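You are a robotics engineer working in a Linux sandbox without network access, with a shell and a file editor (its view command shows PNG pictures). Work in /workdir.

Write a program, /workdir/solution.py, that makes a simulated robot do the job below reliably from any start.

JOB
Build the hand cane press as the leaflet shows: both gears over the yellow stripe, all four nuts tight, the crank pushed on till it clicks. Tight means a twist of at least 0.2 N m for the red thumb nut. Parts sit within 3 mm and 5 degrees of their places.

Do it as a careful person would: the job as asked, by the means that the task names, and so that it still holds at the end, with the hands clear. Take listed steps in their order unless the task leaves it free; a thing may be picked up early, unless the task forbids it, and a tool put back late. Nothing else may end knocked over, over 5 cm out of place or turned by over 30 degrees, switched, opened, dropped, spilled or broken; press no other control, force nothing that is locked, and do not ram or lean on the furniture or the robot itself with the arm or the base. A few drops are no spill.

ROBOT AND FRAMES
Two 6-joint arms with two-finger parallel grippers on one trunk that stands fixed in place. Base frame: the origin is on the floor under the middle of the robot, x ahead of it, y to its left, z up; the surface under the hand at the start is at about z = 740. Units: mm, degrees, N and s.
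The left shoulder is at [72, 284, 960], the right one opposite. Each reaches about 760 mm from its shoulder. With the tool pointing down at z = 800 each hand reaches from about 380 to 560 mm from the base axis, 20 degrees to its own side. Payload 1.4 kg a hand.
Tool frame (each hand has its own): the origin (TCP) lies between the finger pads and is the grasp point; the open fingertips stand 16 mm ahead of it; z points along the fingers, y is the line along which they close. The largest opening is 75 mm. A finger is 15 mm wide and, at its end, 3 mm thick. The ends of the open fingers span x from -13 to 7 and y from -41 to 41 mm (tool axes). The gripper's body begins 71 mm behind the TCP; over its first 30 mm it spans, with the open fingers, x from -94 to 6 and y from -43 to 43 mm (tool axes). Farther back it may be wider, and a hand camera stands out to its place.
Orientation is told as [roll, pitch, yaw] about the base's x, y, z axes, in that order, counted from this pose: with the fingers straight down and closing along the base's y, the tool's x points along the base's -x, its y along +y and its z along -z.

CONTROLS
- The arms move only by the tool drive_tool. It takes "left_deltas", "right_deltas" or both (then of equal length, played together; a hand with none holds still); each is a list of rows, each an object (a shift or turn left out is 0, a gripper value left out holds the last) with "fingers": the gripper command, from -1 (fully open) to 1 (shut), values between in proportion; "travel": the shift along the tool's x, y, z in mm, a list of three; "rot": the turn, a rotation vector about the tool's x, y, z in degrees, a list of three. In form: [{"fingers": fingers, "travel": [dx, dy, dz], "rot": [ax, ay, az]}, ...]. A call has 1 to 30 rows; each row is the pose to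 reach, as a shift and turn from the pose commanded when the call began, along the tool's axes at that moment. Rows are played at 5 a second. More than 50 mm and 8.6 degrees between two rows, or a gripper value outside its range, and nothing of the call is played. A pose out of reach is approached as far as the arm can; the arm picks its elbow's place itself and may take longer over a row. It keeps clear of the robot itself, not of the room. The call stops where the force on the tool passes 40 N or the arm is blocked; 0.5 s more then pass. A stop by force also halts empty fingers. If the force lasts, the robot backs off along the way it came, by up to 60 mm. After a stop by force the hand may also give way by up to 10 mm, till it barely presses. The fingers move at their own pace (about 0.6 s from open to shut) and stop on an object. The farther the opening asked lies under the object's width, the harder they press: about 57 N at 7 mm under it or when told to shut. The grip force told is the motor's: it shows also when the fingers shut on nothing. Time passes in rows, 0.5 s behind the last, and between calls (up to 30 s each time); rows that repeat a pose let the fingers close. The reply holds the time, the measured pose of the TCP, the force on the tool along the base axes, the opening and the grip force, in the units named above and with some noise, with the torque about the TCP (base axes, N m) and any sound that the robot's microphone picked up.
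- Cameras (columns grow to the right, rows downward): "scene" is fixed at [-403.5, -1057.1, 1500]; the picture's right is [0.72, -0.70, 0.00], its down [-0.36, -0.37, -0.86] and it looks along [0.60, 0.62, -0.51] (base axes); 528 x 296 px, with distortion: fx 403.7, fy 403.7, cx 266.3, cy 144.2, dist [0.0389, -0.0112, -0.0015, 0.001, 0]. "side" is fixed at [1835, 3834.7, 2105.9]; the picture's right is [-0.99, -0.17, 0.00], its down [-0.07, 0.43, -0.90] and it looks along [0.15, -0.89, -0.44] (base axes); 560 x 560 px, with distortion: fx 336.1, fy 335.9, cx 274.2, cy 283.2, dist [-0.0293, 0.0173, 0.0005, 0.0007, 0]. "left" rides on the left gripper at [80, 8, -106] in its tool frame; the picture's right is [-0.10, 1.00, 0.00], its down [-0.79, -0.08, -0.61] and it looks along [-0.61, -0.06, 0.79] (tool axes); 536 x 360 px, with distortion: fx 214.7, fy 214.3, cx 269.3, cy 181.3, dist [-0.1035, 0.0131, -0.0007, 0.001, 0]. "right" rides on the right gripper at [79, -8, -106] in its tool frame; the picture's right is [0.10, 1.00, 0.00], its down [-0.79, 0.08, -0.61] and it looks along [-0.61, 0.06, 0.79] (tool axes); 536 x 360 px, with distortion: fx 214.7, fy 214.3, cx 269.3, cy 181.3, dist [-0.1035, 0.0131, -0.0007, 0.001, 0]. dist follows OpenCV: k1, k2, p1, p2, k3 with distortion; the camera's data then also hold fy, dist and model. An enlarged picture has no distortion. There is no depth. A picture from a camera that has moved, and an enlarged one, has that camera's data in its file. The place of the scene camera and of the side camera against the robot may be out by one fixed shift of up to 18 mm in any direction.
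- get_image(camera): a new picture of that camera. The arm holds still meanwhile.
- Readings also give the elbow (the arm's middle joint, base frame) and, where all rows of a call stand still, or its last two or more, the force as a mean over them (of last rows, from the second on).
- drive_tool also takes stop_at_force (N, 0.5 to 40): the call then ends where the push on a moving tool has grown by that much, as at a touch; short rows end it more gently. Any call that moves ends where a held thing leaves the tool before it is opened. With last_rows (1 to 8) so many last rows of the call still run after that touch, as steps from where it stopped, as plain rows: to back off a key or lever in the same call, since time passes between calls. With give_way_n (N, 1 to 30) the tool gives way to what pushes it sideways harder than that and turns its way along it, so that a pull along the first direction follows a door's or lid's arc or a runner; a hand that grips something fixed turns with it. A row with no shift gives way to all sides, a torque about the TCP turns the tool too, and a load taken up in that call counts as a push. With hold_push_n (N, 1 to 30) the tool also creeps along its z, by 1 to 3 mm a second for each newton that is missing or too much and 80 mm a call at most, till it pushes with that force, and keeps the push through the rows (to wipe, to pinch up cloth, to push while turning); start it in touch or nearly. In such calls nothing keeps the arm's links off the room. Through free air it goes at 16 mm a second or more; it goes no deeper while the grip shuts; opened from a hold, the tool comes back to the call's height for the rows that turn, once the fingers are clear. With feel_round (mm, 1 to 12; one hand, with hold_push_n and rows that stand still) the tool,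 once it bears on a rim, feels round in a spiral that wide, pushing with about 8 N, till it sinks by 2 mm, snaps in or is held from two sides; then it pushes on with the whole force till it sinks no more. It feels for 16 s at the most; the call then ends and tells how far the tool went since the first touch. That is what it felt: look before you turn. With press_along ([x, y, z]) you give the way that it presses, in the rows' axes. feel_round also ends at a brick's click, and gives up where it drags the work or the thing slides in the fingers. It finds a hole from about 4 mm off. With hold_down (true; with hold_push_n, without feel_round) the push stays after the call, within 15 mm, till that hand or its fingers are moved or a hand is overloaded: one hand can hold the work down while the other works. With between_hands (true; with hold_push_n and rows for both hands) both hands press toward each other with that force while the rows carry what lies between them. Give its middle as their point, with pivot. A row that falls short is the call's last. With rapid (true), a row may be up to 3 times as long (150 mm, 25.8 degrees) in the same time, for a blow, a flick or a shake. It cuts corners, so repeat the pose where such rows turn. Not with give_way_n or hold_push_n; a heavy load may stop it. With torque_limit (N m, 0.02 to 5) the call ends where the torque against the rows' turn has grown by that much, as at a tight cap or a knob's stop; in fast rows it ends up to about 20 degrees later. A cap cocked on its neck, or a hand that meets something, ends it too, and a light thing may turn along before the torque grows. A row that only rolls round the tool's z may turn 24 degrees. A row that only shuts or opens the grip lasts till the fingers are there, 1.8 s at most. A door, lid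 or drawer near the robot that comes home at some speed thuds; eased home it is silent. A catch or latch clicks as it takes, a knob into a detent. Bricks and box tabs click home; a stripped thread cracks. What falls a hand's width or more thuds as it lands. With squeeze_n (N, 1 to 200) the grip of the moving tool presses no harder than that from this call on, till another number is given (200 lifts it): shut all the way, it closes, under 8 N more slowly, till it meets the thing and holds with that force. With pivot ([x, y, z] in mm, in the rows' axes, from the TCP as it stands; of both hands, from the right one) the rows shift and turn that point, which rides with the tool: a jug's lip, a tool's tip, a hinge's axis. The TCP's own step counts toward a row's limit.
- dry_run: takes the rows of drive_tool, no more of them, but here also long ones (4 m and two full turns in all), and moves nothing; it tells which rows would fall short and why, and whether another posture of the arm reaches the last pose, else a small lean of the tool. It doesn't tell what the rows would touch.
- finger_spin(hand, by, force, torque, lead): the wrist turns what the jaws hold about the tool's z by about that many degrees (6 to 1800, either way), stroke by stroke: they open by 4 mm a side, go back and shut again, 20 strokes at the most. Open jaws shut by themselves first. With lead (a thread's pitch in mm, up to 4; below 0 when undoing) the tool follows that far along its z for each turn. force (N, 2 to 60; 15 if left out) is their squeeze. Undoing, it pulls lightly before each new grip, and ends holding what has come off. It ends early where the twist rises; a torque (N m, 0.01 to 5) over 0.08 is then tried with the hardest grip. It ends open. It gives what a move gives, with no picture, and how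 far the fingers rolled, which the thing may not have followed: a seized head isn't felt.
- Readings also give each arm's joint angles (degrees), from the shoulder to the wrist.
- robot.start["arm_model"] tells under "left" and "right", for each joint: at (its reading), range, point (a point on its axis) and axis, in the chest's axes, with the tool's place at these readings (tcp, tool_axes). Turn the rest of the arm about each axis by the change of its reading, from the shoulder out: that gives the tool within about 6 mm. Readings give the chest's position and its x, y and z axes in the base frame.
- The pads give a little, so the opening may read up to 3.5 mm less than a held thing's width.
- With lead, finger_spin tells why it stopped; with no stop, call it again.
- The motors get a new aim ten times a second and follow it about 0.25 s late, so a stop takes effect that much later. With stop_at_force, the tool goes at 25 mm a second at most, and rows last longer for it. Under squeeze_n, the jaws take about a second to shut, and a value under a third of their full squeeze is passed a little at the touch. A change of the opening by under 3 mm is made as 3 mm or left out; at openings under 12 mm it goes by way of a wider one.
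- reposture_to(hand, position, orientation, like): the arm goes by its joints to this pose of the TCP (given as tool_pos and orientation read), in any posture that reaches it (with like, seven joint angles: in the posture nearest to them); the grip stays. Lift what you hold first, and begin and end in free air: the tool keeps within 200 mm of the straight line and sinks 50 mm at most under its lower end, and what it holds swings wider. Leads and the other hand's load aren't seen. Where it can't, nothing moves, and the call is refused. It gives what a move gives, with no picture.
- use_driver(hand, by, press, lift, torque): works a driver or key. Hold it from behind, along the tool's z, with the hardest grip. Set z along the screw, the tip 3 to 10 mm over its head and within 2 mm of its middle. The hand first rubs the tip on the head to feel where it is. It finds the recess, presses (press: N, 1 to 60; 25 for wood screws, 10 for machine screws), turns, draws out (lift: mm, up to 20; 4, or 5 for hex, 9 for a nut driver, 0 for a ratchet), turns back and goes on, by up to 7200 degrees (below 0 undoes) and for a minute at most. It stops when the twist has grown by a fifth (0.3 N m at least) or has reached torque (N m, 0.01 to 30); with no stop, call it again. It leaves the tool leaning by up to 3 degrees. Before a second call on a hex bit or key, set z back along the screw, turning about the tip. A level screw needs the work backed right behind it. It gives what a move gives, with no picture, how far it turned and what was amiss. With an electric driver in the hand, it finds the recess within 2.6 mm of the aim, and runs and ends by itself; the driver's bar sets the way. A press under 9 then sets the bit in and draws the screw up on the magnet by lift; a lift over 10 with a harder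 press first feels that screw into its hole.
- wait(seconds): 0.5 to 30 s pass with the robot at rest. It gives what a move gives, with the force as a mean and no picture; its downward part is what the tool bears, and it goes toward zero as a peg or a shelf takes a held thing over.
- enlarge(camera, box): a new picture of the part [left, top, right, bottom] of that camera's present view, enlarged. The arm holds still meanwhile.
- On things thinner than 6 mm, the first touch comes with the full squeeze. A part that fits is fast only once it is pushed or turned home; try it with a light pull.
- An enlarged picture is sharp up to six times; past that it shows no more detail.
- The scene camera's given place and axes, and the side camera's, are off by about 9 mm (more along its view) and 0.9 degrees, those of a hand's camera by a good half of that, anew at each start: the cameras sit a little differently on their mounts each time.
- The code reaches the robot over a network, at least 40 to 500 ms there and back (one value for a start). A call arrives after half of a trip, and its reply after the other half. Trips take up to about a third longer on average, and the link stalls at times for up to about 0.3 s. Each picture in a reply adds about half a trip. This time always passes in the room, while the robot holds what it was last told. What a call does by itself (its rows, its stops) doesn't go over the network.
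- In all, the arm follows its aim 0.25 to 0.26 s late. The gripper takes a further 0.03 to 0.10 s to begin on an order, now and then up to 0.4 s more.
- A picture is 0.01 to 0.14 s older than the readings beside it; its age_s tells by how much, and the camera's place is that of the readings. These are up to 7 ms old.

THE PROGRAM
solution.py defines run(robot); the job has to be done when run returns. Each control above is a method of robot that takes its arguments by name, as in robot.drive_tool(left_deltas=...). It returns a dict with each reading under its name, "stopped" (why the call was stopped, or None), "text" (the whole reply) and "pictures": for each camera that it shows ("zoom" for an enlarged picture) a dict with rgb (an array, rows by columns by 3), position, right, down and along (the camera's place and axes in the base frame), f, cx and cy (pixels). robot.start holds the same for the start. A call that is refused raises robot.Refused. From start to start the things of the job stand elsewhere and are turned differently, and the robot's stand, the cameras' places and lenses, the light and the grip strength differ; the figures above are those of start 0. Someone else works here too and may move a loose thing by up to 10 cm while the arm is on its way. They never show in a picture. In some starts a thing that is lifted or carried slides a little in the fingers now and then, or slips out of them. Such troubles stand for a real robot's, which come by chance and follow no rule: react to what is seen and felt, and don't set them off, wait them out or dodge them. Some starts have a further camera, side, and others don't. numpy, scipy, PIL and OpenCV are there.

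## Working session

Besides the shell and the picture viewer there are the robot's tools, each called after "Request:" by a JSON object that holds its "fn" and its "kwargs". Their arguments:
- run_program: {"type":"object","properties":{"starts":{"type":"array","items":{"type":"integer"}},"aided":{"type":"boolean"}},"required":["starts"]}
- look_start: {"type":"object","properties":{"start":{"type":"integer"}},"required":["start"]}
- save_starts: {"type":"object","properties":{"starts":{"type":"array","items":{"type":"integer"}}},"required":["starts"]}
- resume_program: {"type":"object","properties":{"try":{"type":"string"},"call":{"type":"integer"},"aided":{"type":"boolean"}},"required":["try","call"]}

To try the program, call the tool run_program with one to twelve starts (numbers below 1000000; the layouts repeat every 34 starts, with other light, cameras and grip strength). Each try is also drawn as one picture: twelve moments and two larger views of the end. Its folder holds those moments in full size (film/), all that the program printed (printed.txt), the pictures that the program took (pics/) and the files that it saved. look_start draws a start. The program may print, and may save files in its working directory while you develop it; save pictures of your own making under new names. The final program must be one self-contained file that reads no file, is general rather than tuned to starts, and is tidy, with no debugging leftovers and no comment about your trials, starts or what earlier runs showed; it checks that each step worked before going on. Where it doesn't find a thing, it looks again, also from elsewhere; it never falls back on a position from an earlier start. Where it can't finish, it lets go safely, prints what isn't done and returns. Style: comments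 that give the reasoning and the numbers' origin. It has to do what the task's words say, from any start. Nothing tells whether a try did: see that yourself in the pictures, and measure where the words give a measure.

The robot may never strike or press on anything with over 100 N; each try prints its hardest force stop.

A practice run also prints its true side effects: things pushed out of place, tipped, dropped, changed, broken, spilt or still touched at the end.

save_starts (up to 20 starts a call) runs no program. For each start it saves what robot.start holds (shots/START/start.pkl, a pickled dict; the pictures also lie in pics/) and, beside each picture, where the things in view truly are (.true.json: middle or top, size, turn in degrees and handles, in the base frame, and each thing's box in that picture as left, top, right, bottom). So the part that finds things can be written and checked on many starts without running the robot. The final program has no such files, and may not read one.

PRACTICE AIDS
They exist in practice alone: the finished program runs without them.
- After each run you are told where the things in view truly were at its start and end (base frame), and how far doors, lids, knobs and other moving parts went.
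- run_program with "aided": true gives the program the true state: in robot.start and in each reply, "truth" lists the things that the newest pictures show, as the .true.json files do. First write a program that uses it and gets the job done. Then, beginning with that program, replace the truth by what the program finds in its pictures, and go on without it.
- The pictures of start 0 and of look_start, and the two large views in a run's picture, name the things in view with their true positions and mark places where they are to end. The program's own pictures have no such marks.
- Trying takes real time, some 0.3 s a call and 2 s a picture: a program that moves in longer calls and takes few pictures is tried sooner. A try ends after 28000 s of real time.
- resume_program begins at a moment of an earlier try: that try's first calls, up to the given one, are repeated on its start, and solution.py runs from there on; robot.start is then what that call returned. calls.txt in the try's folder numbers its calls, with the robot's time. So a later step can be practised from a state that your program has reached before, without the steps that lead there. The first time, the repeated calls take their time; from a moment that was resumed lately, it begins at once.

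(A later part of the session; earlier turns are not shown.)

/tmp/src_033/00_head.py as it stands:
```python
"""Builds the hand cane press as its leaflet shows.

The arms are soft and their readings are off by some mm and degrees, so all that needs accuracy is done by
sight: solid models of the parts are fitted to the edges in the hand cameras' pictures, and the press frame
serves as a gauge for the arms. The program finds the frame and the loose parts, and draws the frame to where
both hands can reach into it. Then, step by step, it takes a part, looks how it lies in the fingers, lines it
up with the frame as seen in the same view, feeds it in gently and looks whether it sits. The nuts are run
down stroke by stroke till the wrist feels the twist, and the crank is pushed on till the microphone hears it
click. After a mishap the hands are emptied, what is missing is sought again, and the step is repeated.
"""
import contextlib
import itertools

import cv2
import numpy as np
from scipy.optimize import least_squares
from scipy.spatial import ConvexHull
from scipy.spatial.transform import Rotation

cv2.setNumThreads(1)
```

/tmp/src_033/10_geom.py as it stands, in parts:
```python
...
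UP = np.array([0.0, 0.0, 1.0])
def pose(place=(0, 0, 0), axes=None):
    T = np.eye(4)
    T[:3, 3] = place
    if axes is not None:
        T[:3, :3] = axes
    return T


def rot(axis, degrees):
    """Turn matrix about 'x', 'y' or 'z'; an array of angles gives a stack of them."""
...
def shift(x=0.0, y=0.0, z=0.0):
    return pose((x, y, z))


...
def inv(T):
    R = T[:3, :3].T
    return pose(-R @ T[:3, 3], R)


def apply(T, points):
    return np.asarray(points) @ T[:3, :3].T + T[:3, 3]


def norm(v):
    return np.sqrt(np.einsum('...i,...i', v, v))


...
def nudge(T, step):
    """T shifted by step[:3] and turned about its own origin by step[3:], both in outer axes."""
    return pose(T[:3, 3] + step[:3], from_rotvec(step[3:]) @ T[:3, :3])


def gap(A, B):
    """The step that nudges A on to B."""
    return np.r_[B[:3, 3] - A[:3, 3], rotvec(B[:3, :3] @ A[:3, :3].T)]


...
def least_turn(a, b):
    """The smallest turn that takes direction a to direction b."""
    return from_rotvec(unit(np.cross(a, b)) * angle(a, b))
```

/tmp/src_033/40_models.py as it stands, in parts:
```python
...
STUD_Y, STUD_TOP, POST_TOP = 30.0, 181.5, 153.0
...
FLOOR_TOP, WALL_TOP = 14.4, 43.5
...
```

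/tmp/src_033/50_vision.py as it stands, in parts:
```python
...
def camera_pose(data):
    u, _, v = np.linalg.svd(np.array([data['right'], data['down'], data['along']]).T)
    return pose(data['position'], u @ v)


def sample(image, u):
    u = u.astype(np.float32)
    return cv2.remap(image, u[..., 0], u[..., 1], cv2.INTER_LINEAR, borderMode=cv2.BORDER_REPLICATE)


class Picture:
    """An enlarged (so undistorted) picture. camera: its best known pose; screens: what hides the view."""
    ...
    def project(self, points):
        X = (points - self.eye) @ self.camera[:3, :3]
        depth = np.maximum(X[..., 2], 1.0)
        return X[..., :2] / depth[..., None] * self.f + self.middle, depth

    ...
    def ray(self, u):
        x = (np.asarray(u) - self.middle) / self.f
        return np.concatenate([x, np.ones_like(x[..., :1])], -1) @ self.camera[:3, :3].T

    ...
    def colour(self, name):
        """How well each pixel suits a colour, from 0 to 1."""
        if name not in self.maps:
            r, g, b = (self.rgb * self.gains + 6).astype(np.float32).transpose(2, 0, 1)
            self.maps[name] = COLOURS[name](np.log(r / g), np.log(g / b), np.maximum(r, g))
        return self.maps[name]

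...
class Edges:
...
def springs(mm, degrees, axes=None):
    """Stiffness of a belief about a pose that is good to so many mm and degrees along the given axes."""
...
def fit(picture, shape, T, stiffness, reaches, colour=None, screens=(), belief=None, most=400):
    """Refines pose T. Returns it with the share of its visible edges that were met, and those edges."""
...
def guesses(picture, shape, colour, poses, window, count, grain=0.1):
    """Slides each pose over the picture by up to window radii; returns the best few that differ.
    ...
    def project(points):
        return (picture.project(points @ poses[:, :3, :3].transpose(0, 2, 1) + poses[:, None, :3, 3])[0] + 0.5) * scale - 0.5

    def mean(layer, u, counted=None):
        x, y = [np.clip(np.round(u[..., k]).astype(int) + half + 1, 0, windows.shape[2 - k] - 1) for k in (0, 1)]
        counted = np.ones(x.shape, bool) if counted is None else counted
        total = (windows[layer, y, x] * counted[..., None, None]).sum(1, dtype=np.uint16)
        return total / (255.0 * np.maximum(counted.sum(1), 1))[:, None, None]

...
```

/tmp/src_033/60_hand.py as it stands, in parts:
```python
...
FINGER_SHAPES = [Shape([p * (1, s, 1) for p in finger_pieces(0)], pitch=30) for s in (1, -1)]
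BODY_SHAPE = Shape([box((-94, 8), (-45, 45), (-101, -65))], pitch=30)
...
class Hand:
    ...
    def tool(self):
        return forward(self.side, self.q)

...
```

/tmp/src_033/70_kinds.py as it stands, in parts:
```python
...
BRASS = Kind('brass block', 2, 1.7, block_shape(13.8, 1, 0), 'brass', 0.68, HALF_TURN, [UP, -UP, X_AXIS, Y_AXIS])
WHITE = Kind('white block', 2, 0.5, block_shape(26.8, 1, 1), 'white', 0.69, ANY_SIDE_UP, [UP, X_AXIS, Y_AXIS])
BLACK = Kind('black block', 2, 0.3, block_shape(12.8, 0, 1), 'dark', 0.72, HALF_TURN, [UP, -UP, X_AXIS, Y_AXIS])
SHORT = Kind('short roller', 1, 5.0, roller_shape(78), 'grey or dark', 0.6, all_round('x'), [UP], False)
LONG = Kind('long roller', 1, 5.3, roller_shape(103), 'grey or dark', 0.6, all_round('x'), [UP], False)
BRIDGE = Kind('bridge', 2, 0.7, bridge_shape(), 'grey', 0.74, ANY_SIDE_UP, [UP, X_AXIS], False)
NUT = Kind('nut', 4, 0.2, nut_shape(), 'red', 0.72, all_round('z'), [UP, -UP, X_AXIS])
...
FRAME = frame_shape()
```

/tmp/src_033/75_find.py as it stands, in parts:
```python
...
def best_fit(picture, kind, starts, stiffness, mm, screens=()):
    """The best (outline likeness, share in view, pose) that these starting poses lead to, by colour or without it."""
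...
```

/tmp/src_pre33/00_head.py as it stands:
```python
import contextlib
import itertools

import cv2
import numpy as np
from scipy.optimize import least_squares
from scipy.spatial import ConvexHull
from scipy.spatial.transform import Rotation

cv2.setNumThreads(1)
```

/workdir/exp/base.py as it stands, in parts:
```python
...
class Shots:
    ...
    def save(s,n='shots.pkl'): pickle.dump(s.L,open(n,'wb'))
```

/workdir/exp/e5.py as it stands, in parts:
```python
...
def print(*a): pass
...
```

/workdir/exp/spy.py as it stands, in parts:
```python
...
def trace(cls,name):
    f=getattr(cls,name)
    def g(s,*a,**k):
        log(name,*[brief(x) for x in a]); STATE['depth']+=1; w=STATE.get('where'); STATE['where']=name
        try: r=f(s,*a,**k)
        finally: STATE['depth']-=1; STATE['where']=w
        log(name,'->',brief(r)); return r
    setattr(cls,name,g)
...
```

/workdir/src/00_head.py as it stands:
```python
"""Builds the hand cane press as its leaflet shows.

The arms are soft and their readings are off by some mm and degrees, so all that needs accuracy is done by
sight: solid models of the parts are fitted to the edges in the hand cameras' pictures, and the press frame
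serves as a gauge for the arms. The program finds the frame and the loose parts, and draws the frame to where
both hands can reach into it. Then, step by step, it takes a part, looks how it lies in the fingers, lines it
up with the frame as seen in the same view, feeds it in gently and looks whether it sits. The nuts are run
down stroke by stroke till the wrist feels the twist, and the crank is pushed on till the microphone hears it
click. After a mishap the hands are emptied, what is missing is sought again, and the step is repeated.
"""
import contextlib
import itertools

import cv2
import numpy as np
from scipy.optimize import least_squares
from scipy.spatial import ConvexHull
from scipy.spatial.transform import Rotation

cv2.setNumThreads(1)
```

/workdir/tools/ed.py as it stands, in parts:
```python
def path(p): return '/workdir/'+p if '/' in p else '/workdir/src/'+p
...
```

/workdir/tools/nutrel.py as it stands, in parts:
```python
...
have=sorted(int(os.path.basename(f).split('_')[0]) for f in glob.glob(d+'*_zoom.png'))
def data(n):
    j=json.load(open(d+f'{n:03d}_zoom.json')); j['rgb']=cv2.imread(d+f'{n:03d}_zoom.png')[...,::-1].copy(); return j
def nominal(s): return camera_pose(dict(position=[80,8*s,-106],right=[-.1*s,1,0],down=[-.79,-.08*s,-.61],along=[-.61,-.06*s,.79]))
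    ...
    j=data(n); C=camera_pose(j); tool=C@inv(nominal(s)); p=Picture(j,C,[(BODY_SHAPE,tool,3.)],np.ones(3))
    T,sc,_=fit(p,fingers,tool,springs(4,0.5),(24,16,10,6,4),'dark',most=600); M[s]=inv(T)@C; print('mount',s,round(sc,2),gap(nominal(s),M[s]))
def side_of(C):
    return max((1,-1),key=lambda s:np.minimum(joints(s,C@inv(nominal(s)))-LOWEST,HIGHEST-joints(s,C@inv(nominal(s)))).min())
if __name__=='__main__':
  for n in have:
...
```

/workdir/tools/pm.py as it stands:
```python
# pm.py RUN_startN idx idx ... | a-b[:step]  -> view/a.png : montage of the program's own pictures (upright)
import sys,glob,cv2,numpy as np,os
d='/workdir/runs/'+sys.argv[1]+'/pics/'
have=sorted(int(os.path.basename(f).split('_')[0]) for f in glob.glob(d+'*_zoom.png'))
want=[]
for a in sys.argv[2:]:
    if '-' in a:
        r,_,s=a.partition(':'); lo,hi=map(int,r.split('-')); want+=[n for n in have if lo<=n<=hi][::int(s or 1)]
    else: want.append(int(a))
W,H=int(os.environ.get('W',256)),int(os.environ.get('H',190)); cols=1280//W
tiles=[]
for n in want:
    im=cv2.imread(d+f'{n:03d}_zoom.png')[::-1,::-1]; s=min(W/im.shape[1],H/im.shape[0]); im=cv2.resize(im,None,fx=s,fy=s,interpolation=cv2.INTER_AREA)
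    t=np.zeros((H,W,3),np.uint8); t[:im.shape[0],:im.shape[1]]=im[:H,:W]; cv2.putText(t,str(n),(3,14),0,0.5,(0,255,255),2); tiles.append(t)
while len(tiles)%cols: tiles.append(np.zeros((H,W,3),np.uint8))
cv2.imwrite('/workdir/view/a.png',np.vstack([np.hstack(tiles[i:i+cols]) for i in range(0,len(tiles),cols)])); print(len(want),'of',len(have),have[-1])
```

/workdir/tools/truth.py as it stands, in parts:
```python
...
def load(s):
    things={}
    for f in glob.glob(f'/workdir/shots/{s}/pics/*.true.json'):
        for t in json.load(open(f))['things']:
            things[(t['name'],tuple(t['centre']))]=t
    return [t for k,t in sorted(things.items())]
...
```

```bash
cd /workdir && cat > tools/nutrel2.py <<'EOF'
# nutrel2.py RUN_startN side yaw(frame truth) studx study  n...: nut picture n (frame picture before it) -> nut and tool in frame axes
import sys
src=open('/workdir/tools/nutrel.py').read(); exec(src[:src.index("if __name__")])
s=int(sys.argv[2]); R0=rot('z',float(sys.argv[3])); pl=shift(float(sys.argv[4]),float(sys.argv[5]),175)
scr=[(BRIDGE.shape,shift(x,0,POST_TOP+7.5)) for x in (64,-64)]+[(LONG.shape,shift(0,0,126.5)),(SHORT.shape,shift(0,0,73))]+[(k.shape,shift(x,0,WALL_TOP+z)) for x in (64,-64) for k,z in((BRASS,15),(WHITE,56),(BLACK,96))]
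G=np.array(eval(os.environ.get('G','(1,1,1)')),float)
for n in map(int,sys.argv[6:]):
    j=data(n); C=camera_pose(j); pn=Picture(j,C,[],G); tool=C@inv(M[s])
    red=pn.colour('red')>0.5; k,lab,st,mid=cv2.connectedComponentsWithStats(red.astype(np.uint8))
    i=1+np.argmin(norm(mid[1:]-pn.size/2)+1e4*(st[1:,4]<0.02*red.size)); X=pn.eye+pn.ray(mid[i])*pn.f*26/st[i,2]
    s2,sh,N=best_fit(pn,NUT,[pose(X-2*UP,R0)],springs(8,6),4)
    hs=[(FINGER_SHAPES[0],tool@shift(y=21),1),(FINGER_SHAPES[1],tool@shift(y=-21),1),(BODY_SHAPE,tool,3.)]
    j=data(have[have.index(n)-1]); p=Picture(j,camera_pose(j),hs,G); best=None
    for a,b,h in itertools.product((-4,0,4),(0,1),(1,6)):
        T=pose(N[:3,3],(least_turn(UP,N[:3,2]) if b else np.eye(3))@R0@rot('z',a))@shift(z=-h)@inv(pl)
        for mm,re in((10,(24,16,10)),(10,(9,6,4,3)),(10,(6,4,3))):
            T,sc,e=fit(p,FRAME,T,springs(mm,mm/4),re,'green',[(S,T@P,1.) for S,P in scr],most=700)
        if best is None or sc>best[0]: best=(sc,T,e.count)
    sc,F,cnt=best
    h=[best_fit(pn,NUT,[F@shift(z=z)@pl],springs((0.8,0.8,4),2),4) for z in (1,5)]
    print(n,f'frame {sc:.2f} {cnt} nut {s2:.2f}',apply(inv(F@pl),N[:3,3]),'tool',apply(inv(F@pl),tool[:3,3]),'z',(F[:3,:3].T@tool[:3,2]).round(2).tolist(),'h',*[f'{a[0]:.2f}/{gap(pl,inv(F)@a[2])[2]:.1f}' for a in h])
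EOF
G="(0.9,1,1)" python3 tools/nutrel2.py 033_start67 -1 -86 64 30 812 829 855 880 900 917 926 936 964 974 2>&1 | grep -v mount
```

```text
812 frame 0.47 368 nut 0.70 [0.7 6.1 0.9] tool [ 13.8 -12.4  17.9] z [-0.35, 0.47, -0.81] h 0.88/5.6 0.88/5.7
829 frame 0.61 322 nut 0.86 [ 0.4 -0.4  7.4] tool [  7.3 -12.1  28.9] z [-0.32, 0.47, -0.82] h 0.53/3.3 0.86/7.4
855 frame 0.33 380 nut 0.66 [-7.4  8.4 -3.9] tool [ 13.2 -27.   14.4] z [-0.35, 0.54, -0.76] h 0.62/1.0 0.53/4.3
880 frame 0.58 338 nut 0.87 [0.3 0.1 5.4] tool [ 6.4 -9.8 22.8] z [-0.32, 0.46, -0.82] h 0.61/2.8 0.87/5.5
900 frame 0.58 356 nut 0.86 [ 1.4 -0.1  2.7] tool [  7.7 -10.1  20. ] z [-0.33, 0.46, -0.82] h 0.86/2.7 0.86/2.6
917 frame 0.59 354 nut 0.84 [ 0.1 -0.1  2.3] tool [ 7.2 -8.6 19.3] z [-0.32, 0.46, -0.83] h 0.86/2.3 0.86/2.3
926 frame 0.59 351 nut 0.87 [0.1 0.1 1.9] tool [ 7.2 -9.7 19.9] z [-0.32, 0.47, -0.82] h 0.88/1.9 0.88/1.9
936 frame 0.61 350 nut 0.85 [ 0.1 -0.4  1.6] tool [  6.1 -11.2  18.9] z [-0.32, 0.46, -0.83] h 0.85/1.5 0.85/1.5
964 frame 0.61 383 nut 0.72 [-3.9  5.6 -2.9] tool [  6.4 -10.3   9.7] z [-0.33, 0.45, -0.83] h 0.87/1.0 0.86/1.0
974 frame 0.61 349 nut 0.87 [-0.9  0.4  2.2] tool [  5.4 -11.   21.4] z [-0.31, 0.46, -0.83] h 0.87/2.2 0.87/2.2
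```

```bash
cd /workdir && cat > tools/pat.py <<'EOF'
import sys,glob,os
d='/workdir/runs/'+sys.argv[1]+'/'
have=sorted(int(os.path.basename(f).split('_')[0]) for f in glob.glob(d+'pics/*_zoom.png'))
calls=[l.split() for l in open(d+'calls.txt')]; k=0; s=''; lo,hi=int(sys.argv[2]),int(sys.argv[3]); last=''
for c in calls:
    ch={'enlarge':'E','drive_tool':'.','reposture_to':'r'}[c[3]]
    if ch=='E':
        if last!='E' and k%4==0 and lo<=int(c[0])<=hi: s+=f'[{have[k]}]'
        k+=1
    if lo<=int(c[0])<=hi: s+=ch
    last=ch
import re
print(re.sub(r'\.{4,}',lambda m:f'({len(m.group())})',s))
EOF
for s in 65 75; do python3 tools/pat.py 033_start$s 600 1300; done; python3 tools/pat.py 033_start66 600 1000
```

```text
(4)[655]EE.E(4)E.[666]EE.EE(11)[682]E.EE..EE(5)E(14)EE(17)[731]EE(9)EE(4)rr..[753]EE(4)rr(12)EE(4)[780]E.EE.EE(5)EE(7)EE(6)EE(12)E.[826]EE..EE(5)[837]E(14)EE(17)EE(9)EE(5)EE(5)EE(6)EE(6)EE...rr..EE(4)rr(11)E(4)E.EE.EE..EE(7)EE(12)E.[983]EE..EE(5)[994]E...E(4)E.E..[1008]E.E.E(4)E..[1021]EE.EE(8)[1034]EE(15)E.EE...EE(5)E(14)[1081]EE(17)EE(15)rr..[1122]EE...rr..EE(4)rr(9)[1148]E.E.E.E.[1156]E..E.E.E.[1166]E.E..E(8)E.[1182]E(4)E..EE.[1193]EE(14)E.E.[1214]E.E..E.E..[1224]E.E.E.E..[1233]E.E..E.EE...EE...E(4)[1255]E.E..E.E..[1265]E.E.E.E.[1274]E..E.E.E.[1283]E.E..E.E.[1292]E.E.E.E.[1300]E..E.E.E.[1309]E.E.E.E..
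...EE(6)EE...rr..EE(4)rr(12)EE(5)E.[701]EE.EE(11)[718]E.EE..EE(5)E(14)EE(17)[766]EE(13)EE(5)[789]EE(6)EE(6)[806]EE...rr..EE(4)rr(10)[833]EE(4)E..EE.EE(6)EE(6)EE(12)E.[878]EE..EE(5)[889]E(14)EE(17)EE(11)rr..EE(4)rr(12)E(4)[967]E..EE.EE..EE.EE(7)EE(7)EE..EE..EE..EE(12)E.[1027]EE...EE(5)[1040]E(14)EE(7)E(4)[1069]E.E..E.E..[1080]E.E.E.E.[1088]E..E.E.E.[1097]E.E..E.E.[1106]E.E.E.E.[1114]E..E.E.E.[1123]E.E.E.E..
(5)[656]E.EE...EE(5)E(14)EE(17)[706]EE(5)EE(5)[721]EE(4)rr..EE(4)rr(9)[748]EE(4)E.EE.EE(13)E.[777]E..E.E..E.[788]E.E..E..E.[798]E..E.E.E..[808]EE...EE(5)[821]E.EE(7)EE...E(5)E.E..[848]E.E.E(4)E.[860]EE.EE..[867]EE..EE..[875]EE(6)EE..[887]EE..EE..[895]EE(6)EE..[907]EE..EE..[915]EE(6)EE..[928]EE..EE..[936]EE(6)EE..[948]EE..EE..[956]EE(6)EE..[968]EE..EE..[976]EE(6)EE..[989]EE..EE..[997]EE(6)EE..[1009]EE..EE..[1017]EE(6)EE..[1029]EE..EE..[1037]EE(6)EE..[1049]EE..EE..[1058]EE..
```

```bash
cd /workdir && python3 tools/pm.py 033_start75 1027-1066 && cp view/a.png /tmp/a75.png && python3 tools/pm.py 033_start65 983-1000 && cp view/a.png /tmp/a65.png && python3 tools/pm.py 033_start66 809-839 && python3 -c "
import cv2,numpy as np
cv2.imwrite('/workdir/view/a.png',np.vstack([cv2.imread(f) for f in ('/tmp/a75.png','/tmp/a65.png','/workdir/view/a.png')]))"; python3 tools/nutrel.py 033_start75 1027 1066 | grep -v mount;  python3 tools/nutrel.py 033_start65 983 1000| grep -v mount;  python3 tools/nutrel.py 033_start66 809 839| grep -v mount
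```

```text
8 of 292 1129
6 of 352 1315
9 of 738 2150
1028 1 0.89 nut in tool [ 6.  -2.9 38.9] up in tool [-0.32, -0.0, -0.95] q [-27.9  44.1  48.6  82.5 -17.9 -75.7]
1034 1 0.89 nut in tool [-3.1 -2.3 12.5] up in tool [-0.33, -0.0, -0.94] q [-27.7  42.9  56.7  75.4 -17.8 -75.6]
1056 1 0.90 nut in tool [-1.3 -2.5 17.3] up in tool [-0.33, -0.02, -0.95] q [-27.8  41.9  58.   74.4 -17.5 -75.7]
984 1 0.89 nut in tool [ 2.3 -5.7 36.3] up in tool [-0.08, 0.02, -1.0] q [-33.1  35.6  61.8  78.4  -6.5 -98.1]
814 -1 0.54 nut in tool [ 8.8  6.8 15.1] up in tool [-0.38, -0.02, -0.92] q [ 30.2  51.7  36.5  79.  -26.3 -77.5]
824 -1 0.39 nut in tool [ 5.8 -4.9 13.6] up in tool [-0.45, -0.03, -0.89] q [ 30.4  51.   40.   78.8 -25.8 -77.5]
833 -1 0.39 nut in tool [ 7.   2.1 27.9] up in tool [-0.44, -0.03, -0.9] q [ 30.   50.5  38.6  78.4 -25.8 -77.6]
```

View /workdir/view/a.png

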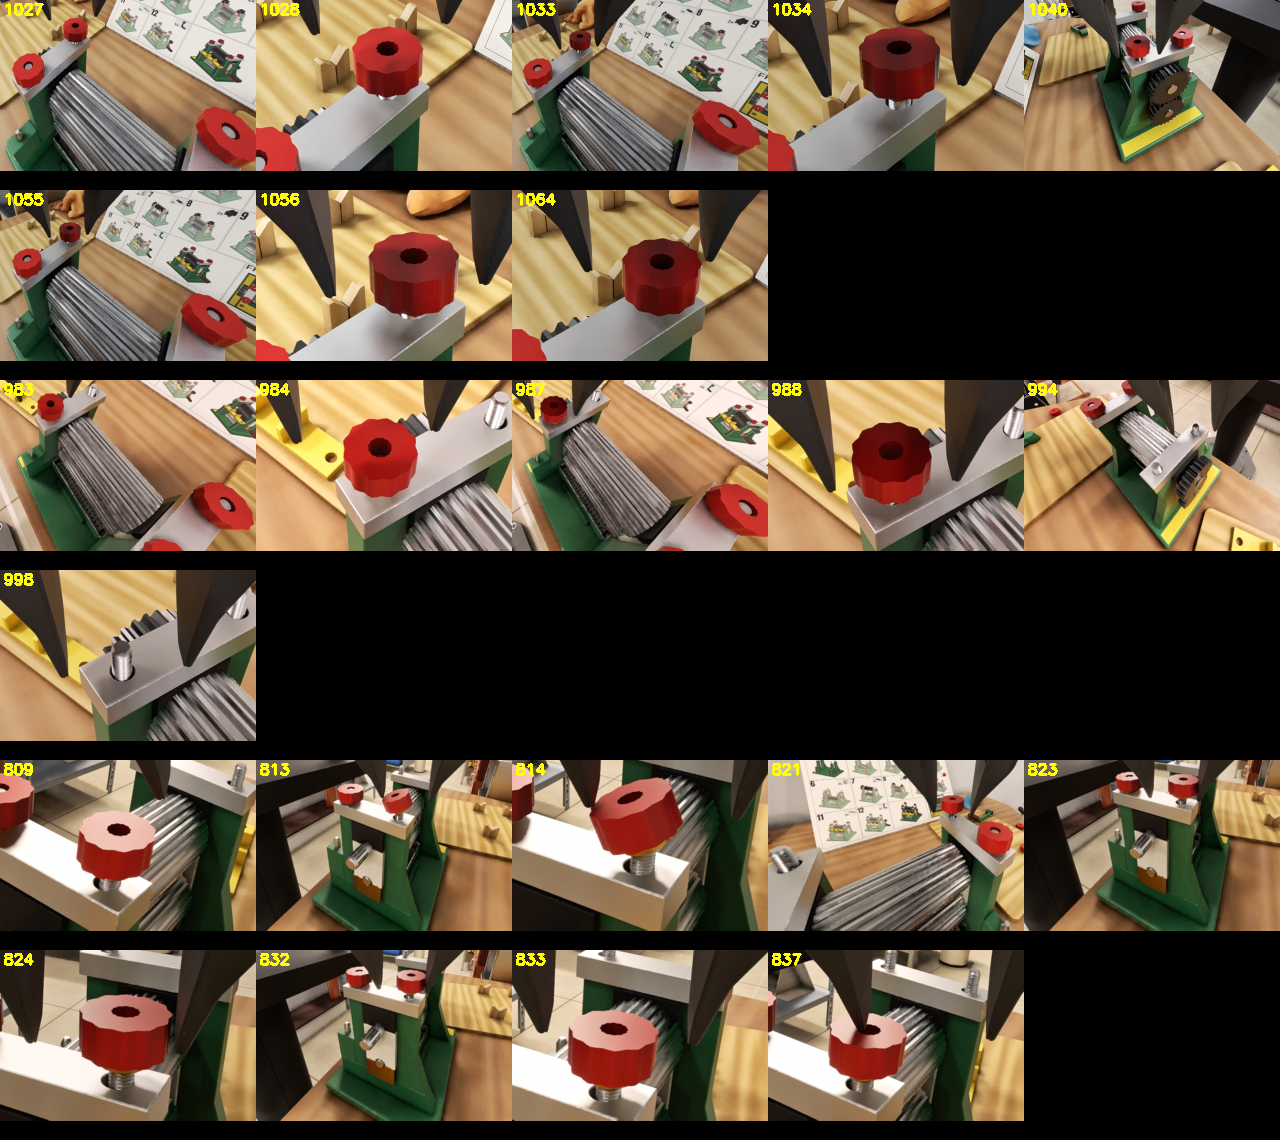

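```bash
cd /workdir && cat > /tmp/lagmap.py <<'EOF'
import pickle, numpy as np, glob
exec(open('/workdir/src/00_head.py').read()+open('/workdir/src/10_geom.py').read()+open('/workdir/src/30_kin.py').read())
np.set_printoptions(precision=1,suppress=True,linewidth=160)
rows=[]
for f in sorted(glob.glob('/workdir/runs/0[23]*_start*/trace.pkl')):
    s=int(f.split('start')[1].split('/')[0]); run=int(f.split('/')[3][:3])
    try: T=pickle.load(open(f,'rb'))
    except Exception: continue
    for e in T:
        if e['part'] is None and e['where'] in('screw_down','view_frame','overview','check_place','take'):
            rows.append([run,s,e['side'],*e['aim'],*(e['aim']-e['q'])])
r=np.array(rows); np.save('/tmp/lag.npy',r)
P=r[:,10]+r[:,11]+r[:,12]
print('q4aim\\q3aim',[20,28,36,44,52,70])
for lo in (66,72,76,80,84):
    out=[]
    for a,b in ((20,28),(28,36),(36,44),(44,52),(52,70),(70,170)):
        m=(r[:,6]>=lo)&(r[:,6]<lo+(6 if lo==66 else 4.5))&(r[:,5]>=a)&(r[:,5]<b)
        out.append(f'{m.sum():4d} {np.median(r[m,12]):4.1f} {np.percentile(r[m,12],90):4.1f}' if m.sum() else ' '*14)
    print(lo,' | '.join(out))
m=(r[:,6]>76)
import collections; g=collections.defaultdict(list)
for x in r[m]: g[tuple(x[:3].astype(int))].append(x)
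for k,v in g.items():
    v=np.array(v); b=v[:,12]>2
    if b.sum()>1: print(tuple(map(int,k)),len(v),b.sum(),'aim',np.median(v[b,3:9],0),'lag',np.median(v[b,9:],0),'| max q4 reached',(v[:,6]-v[:,12]).max().round(1))
EOF
python3 /tmp/lagmap.py
```

```text
q4aim\q3aim [20, 28, 36, 44, 52, 70]
66                |    3  0.1  0.9 |   60 -0.3  0.5 |  229  0.3  1.4 |  447  0.2  1.0 | 1030 -0.1  0.3
72                |    7 -0.9  0.4 |   40  0.3  1.1 |  731  0.3  1.1 | 1438  0.1  0.8 | 1177  0.0  0.6
76    1 -3.0 -3.0 |    3  1.4  1.6 |   84  0.4  1.8 |  446  0.3  1.1 | 2914  0.3  0.9 | 1316  0.3  0.8
80    2 -2.2 -1.5 |    4  3.4  3.5 |   20  0.7  2.8 |  167  0.3  0.8 |  241  0.6  2.3 |  188  0.4  0.8
84   13  3.4  4.0 |   18  0.7  1.5 |   36  0.4  1.3 |   83  0.5  1.1 |  132  2.9  3.3 |               
(20, 2, -1) 2 2 aim [-19.6 -10.1  94.   76.2   0.1   2.2] lag [-12.2 -39.1  34.8  12.3   8.2  12.5] | max q4 reached 65.3
(24, 17, 1) 190 117 aim [-32.5  43.   55.5  86.2  -8.8 -87.4] lag [-6.1  8.1 -9.1  2.9  0.7  0.1] | max q4 reached 87.9
(26, 19, -1) 14 7 aim [-22.7  -9.   92.5  78.   -2.1  -1.5] lag [ 2.2 -2.  -2.1  2.3  4.   1.7] | max q4 reached 78.0
(29, 43, 1) 63 2 aim [-25.7  42.1  48.8  87.    0.9  -3.3] lag [-0.1  0.   0.   3.  -0.  -0.1] | max q4 reached 84.1
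(30, 58, 1) 132 26 aim [-43.2  52.2  32.3  85.5 -38.  -80.4] lag [-0.1  1.2 -1.3  3.3 -0.   0. ] | max q4 reached 84.6
```

```bash
cd /workdir && python3 tools/nutrel2.py 033_start66 -1 -90 64 30 809 824 833 2>&1 | grep -v mount; python3 tools/nutrel2.py 033_start75 1 -88 -64 30 1028 1034 1056 2>&1 | grep -v mount; python3 tools/nutrel2.py 033_start65 1 -92 -64 -30 984 988 2>&1 | grep -v mount; cat tools/screwstat.py | head -30; for s in 34 54 56 57 58 59 60 61 62 63; do echo -n "$s: "; grep MISHAP runs/030_start$s/log.txt | grep -c "missed the nut"; done | tr '\n' ' '; for d in runs/029_start*; do echo -n "${d##*t}: "; grep MISHAP $d/log.txt | grep -c "missed the nut"; done | tr '\n' ' '
```

```text
809 frame 0.61 555 nut 0.39 [ 9.5  3.6 -1.3] tool [-6.7 30.6 42.8] z [-0.54, -0.06, -0.84] h 0.83/1.5 0.82/1.5
824 frame 0.55 489 nut 0.39 [ 4.9 -5.5 -8.4] tool [ 7.8 -8.8  6.5] z [-0.44, -0.21, -0.87] h 0.17/0.3 0.16/5.7
833 frame 0.46 565 nut 0.39 [-0.9 -9.8  2.7] tool [ 3.5 -4.4 30.6] z [-0.4, -0.19, -0.9] h 0.43/0.8 0.41/6.4
1028 frame 0.62 234 nut 0.88 [0.1 0.2 7.9] tool [ 3.8 -6.7 46.6] z [-0.25, 0.21, -0.94] h 0.49/-0.5 0.89/7.9
1034 frame 0.60 242 nut 0.89 [-0.3  0.9  7. ] tool [ 3.7 -5.4 17.8] z [-0.26, 0.21, -0.94] h 0.44/0.7 0.89/7.0
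1056 frame 0.62 251 nut 0.90 [ 0.2 -0.   6. ] tool [ 3.7 -6.6 21.9] z [-0.24, 0.22, -0.94] h 0.90/6.0 0.90/6.0
984 frame 0.55 328 nut 0.89 [-0.9  1.2 -1.3] tool [-1.9 -3.4 35.2] z [-0.1, 0.01, -1.0] h 0.88/-1.1 0.88/-1.0
988 frame 0.55 312 nut 0.89 [-0.8  1.7  6. ] tool [-2.6  3.7 11. ] z [-0.07, -0.01, -1.0] h 0.89/6.1 0.89/6.1
import sys,glob,re
for d in sorted(glob.glob(f'/workdir/runs/{sys.argv[1]}_*')):
    cur=None; int_=False
    for l in open(d+'/log.txt'):
        w=l.split()
        if len(w)<3: continue
        if w[1]=='screw_down' and w[2]!='->': cur=[d[-2:],w[0],' ']; int_=False
        if cur is None: continue
        if w[1]=='tighten': int_=w[2]!='->'; cur.append('<' if int_ else '>')
        if w[1]=='nut_height' and w[2]=='->': cur.append(f' {w[3][:4]} ' if len(sys.argv)>2 else '')
        if w[1]=='play':
            m=re.search(r'M \[.*?, .*?, (.*?)\]',l).group(1)
            if 'torque_limit' in l: cur.append(('r' if "'rapid': True" in l else 's') if '} True' in l else ('R' if "'rapid': True" in l else 'S'))
            elif int_: cur.append(f'{m} ')
        if w[1]=='MISHAP' or (w[1]=='screw_down' and w[2]=='->'): print(cur[0],cur[1],''.join(cur[2:])[:130]); cur=None
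34: 0 54: 0 56: 0 57: 0 58: 5 59: 0 60: 0 61: 0 62: 0 63: 0 35: 0 36: 0 37: 0 38: 1 39: 0 43: 0 44: 0 46: 1 51: 0 55: 0 
```

```bash
cd /workdir && cat > /tmp/t_nut.py <<'EOF'
import sys,time
run=sys.argv[1]
src=open('/workdir/tools/nutrel.py').read(); exec(src[:src.index("if __name__")].replace("print('mount',s,round(sc,2),gap(nominal(s),M[s]))","0"))
s=int(sys.argv[2]); rng=np.random.default_rng(0)
for n in map(int,sys.argv[3:]):
    j=data(n); C=camera_pose(j); tool=C@inv(M[s])
    hs=[(FINGER_SHAPES[0],tool@shift(y=21),1),(FINGER_SHAPES[1],tool@shift(y=-21),1),(BODY_SHAPE,tool,3.)]
    p=Picture(j,C,hs,np.ones(3))
    red=p.colour('red')>0.5; k,lab,st,mid=cv2.connectedComponentsWithStats(red.astype(np.uint8))
    if k>1 and st[1:,4].max()>0.02*red.size:
        i=1+np.argmin(norm(mid[1:]-p.size/2)+1e4*(st[1:,4]<0.02*red.size)); X=p.eye+p.ray(mid[i])*p.f*27/st[i,2]
    else: X=p.eye+p.ray(p.size/2)*140
    out=[]; t=time.time()
    for k in range(5):
        E=nudge(pose(X),np.r_[rng.uniform(-8,8,3),rng.uniform(-2,2,3)])
        starts=[E]+guesses(p,NUT.shape,NUT.colour,E[None],1.0,1,0.06)
        sc,_,T=best_fit(p,NUT,starts,springs(6,2),4)
        tint=max(sample(p.colour('red'),p.project(apply(S,NUT.shape.skin))[0][None]).mean() for S in starts)
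        out.append(f"{sc:.2f} {tint:.2f} {apply(inv(tool),T[:3,3]).round().astype(int)}")
    print(n,' | '.join(out),f'{(time.time()-t)/5:.2f}s')
EOF
python3 /tmp/t_nut.py 033_start66 -1 809 814 824 833 837; python3 /tmp/t_nut.py 033_start75 1 1028 1056 1064; python3 /tmp/t_nut.py 033_start65 1 984 988 998; python3 /tmp/t_nut.py 033_start67 -1 900 942 964
```

```text
809 0.82 0.45 [17 39 31] | 0.83 0.46 [17 39 31] | 0.82 0.38 [17 39 31] | 0.83 0.47 [17 39 31] | 0.83 0.42 [17 39 31] 0.06s
814 0.52 0.53 [13  6  4] | 0.49 0.65 [ 7  8 18] | 0.58 0.58 [16  4 -1] | 0.52 0.66 [ 8  7 15] | 0.55 0.52 [15  4  0] 0.07s
824 0.88 0.52 [ 3 -5 11] | 0.88 0.61 [ 3 -5 11] | 0.88 0.61 [ 3 -5 11] | 0.88 0.53 [ 3 -5 11] | 0.88 0.58 [ 3 -5 11] 0.08s
833 0.85 0.55 [ 6  2 21] | 0.85 0.57 [ 6  2 21] | 0.84 0.55 [ 6  2 21] | 0.84 0.58 [ 6  2 21] | 0.84 0.54 [ 6  2 21] 0.07s
837 0.84 0.52 [ 9 21 21] | 0.84 0.51 [ 9 21 21] | 0.84 0.52 [ 9 21 21] | 0.84 0.51 [ 9 21 21] | 0.84 0.58 [ 9 21 21] 0.07s
1028 0.88 0.95 [ 6 -3 39] | 0.89 0.94 [ 6 -3 39] | 0.89 0.91 [ 6 -3 39] | 0.89 0.94 [ 6 -3 39] | 0.89 0.89 [ 6 -3 39] 0.06s
1056 0.90 0.93 [-1 -2 17] | 0.89 0.89 [-1 -2 17] | 0.90 0.89 [-1 -2 17] | 0.90 0.88 [-1 -2 17] | 0.90 0.85 [-1 -2 17] 0.07s
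1064 0.89 0.88 [14 -3 10] | 0.89 0.93 [14 -3 10] | 0.89 0.94 [14 -3 10] | 0.89 0.91 [14 -3 10] | 0.89 0.89 [14 -3 10] 0.07s
984 0.89 0.98 [ 2 -6 36] | 0.89 0.97 [ 2 -6 36] | 0.89 0.91 [ 2 -6 36] | 0.89 0.98 [ 2 -6 36] | 0.89 0.89 [ 2 -6 36] 0.07s
988 0.89 0.99 [3 1 5] | 0.89 0.92 [3 1 5] | 0.89 0.94 [3 1 5] | 0.89 0.92 [3 1 5] | 0.89 0.89 [3 1 5] 0.08s
998 0.16 0.00 [  3 -13   7] | 0.17 0.00 [ 6 -8  5] | 0.18 0.00 [ 5 -9  8] | 0.17 0.00 [ 9 -8  0] | 0.17 0.00 [ 9 -8 -1] 0.07s
900 0.87 0.96 [ 0 -1 21] | 0.86 0.95 [ 0 -1 21] | 0.86 0.95 [ 0 -1 21] | 0.85 0.94 [ 0 -1 21] | 0.86 0.92 [ 0 -1 21] 0.08s
942 0.85 0.97 [-4 -1 28] | 0.86 0.95 [-3 -1 27] | 0.86 0.93 [-4 -1 27] | 0.85 0.91 [-4 -1 28] | 0.85 0.88 [-4 -1 28] 0.07s
964 0.86 0.83 [-5  0 14] | 0.87 0.82 [-5  0 14] | 0.87 0.81 [-5  0 14] | 0.87 0.81 [-5  0 14] | 0.86 0.83 [-5  0 14] 0.08s
```

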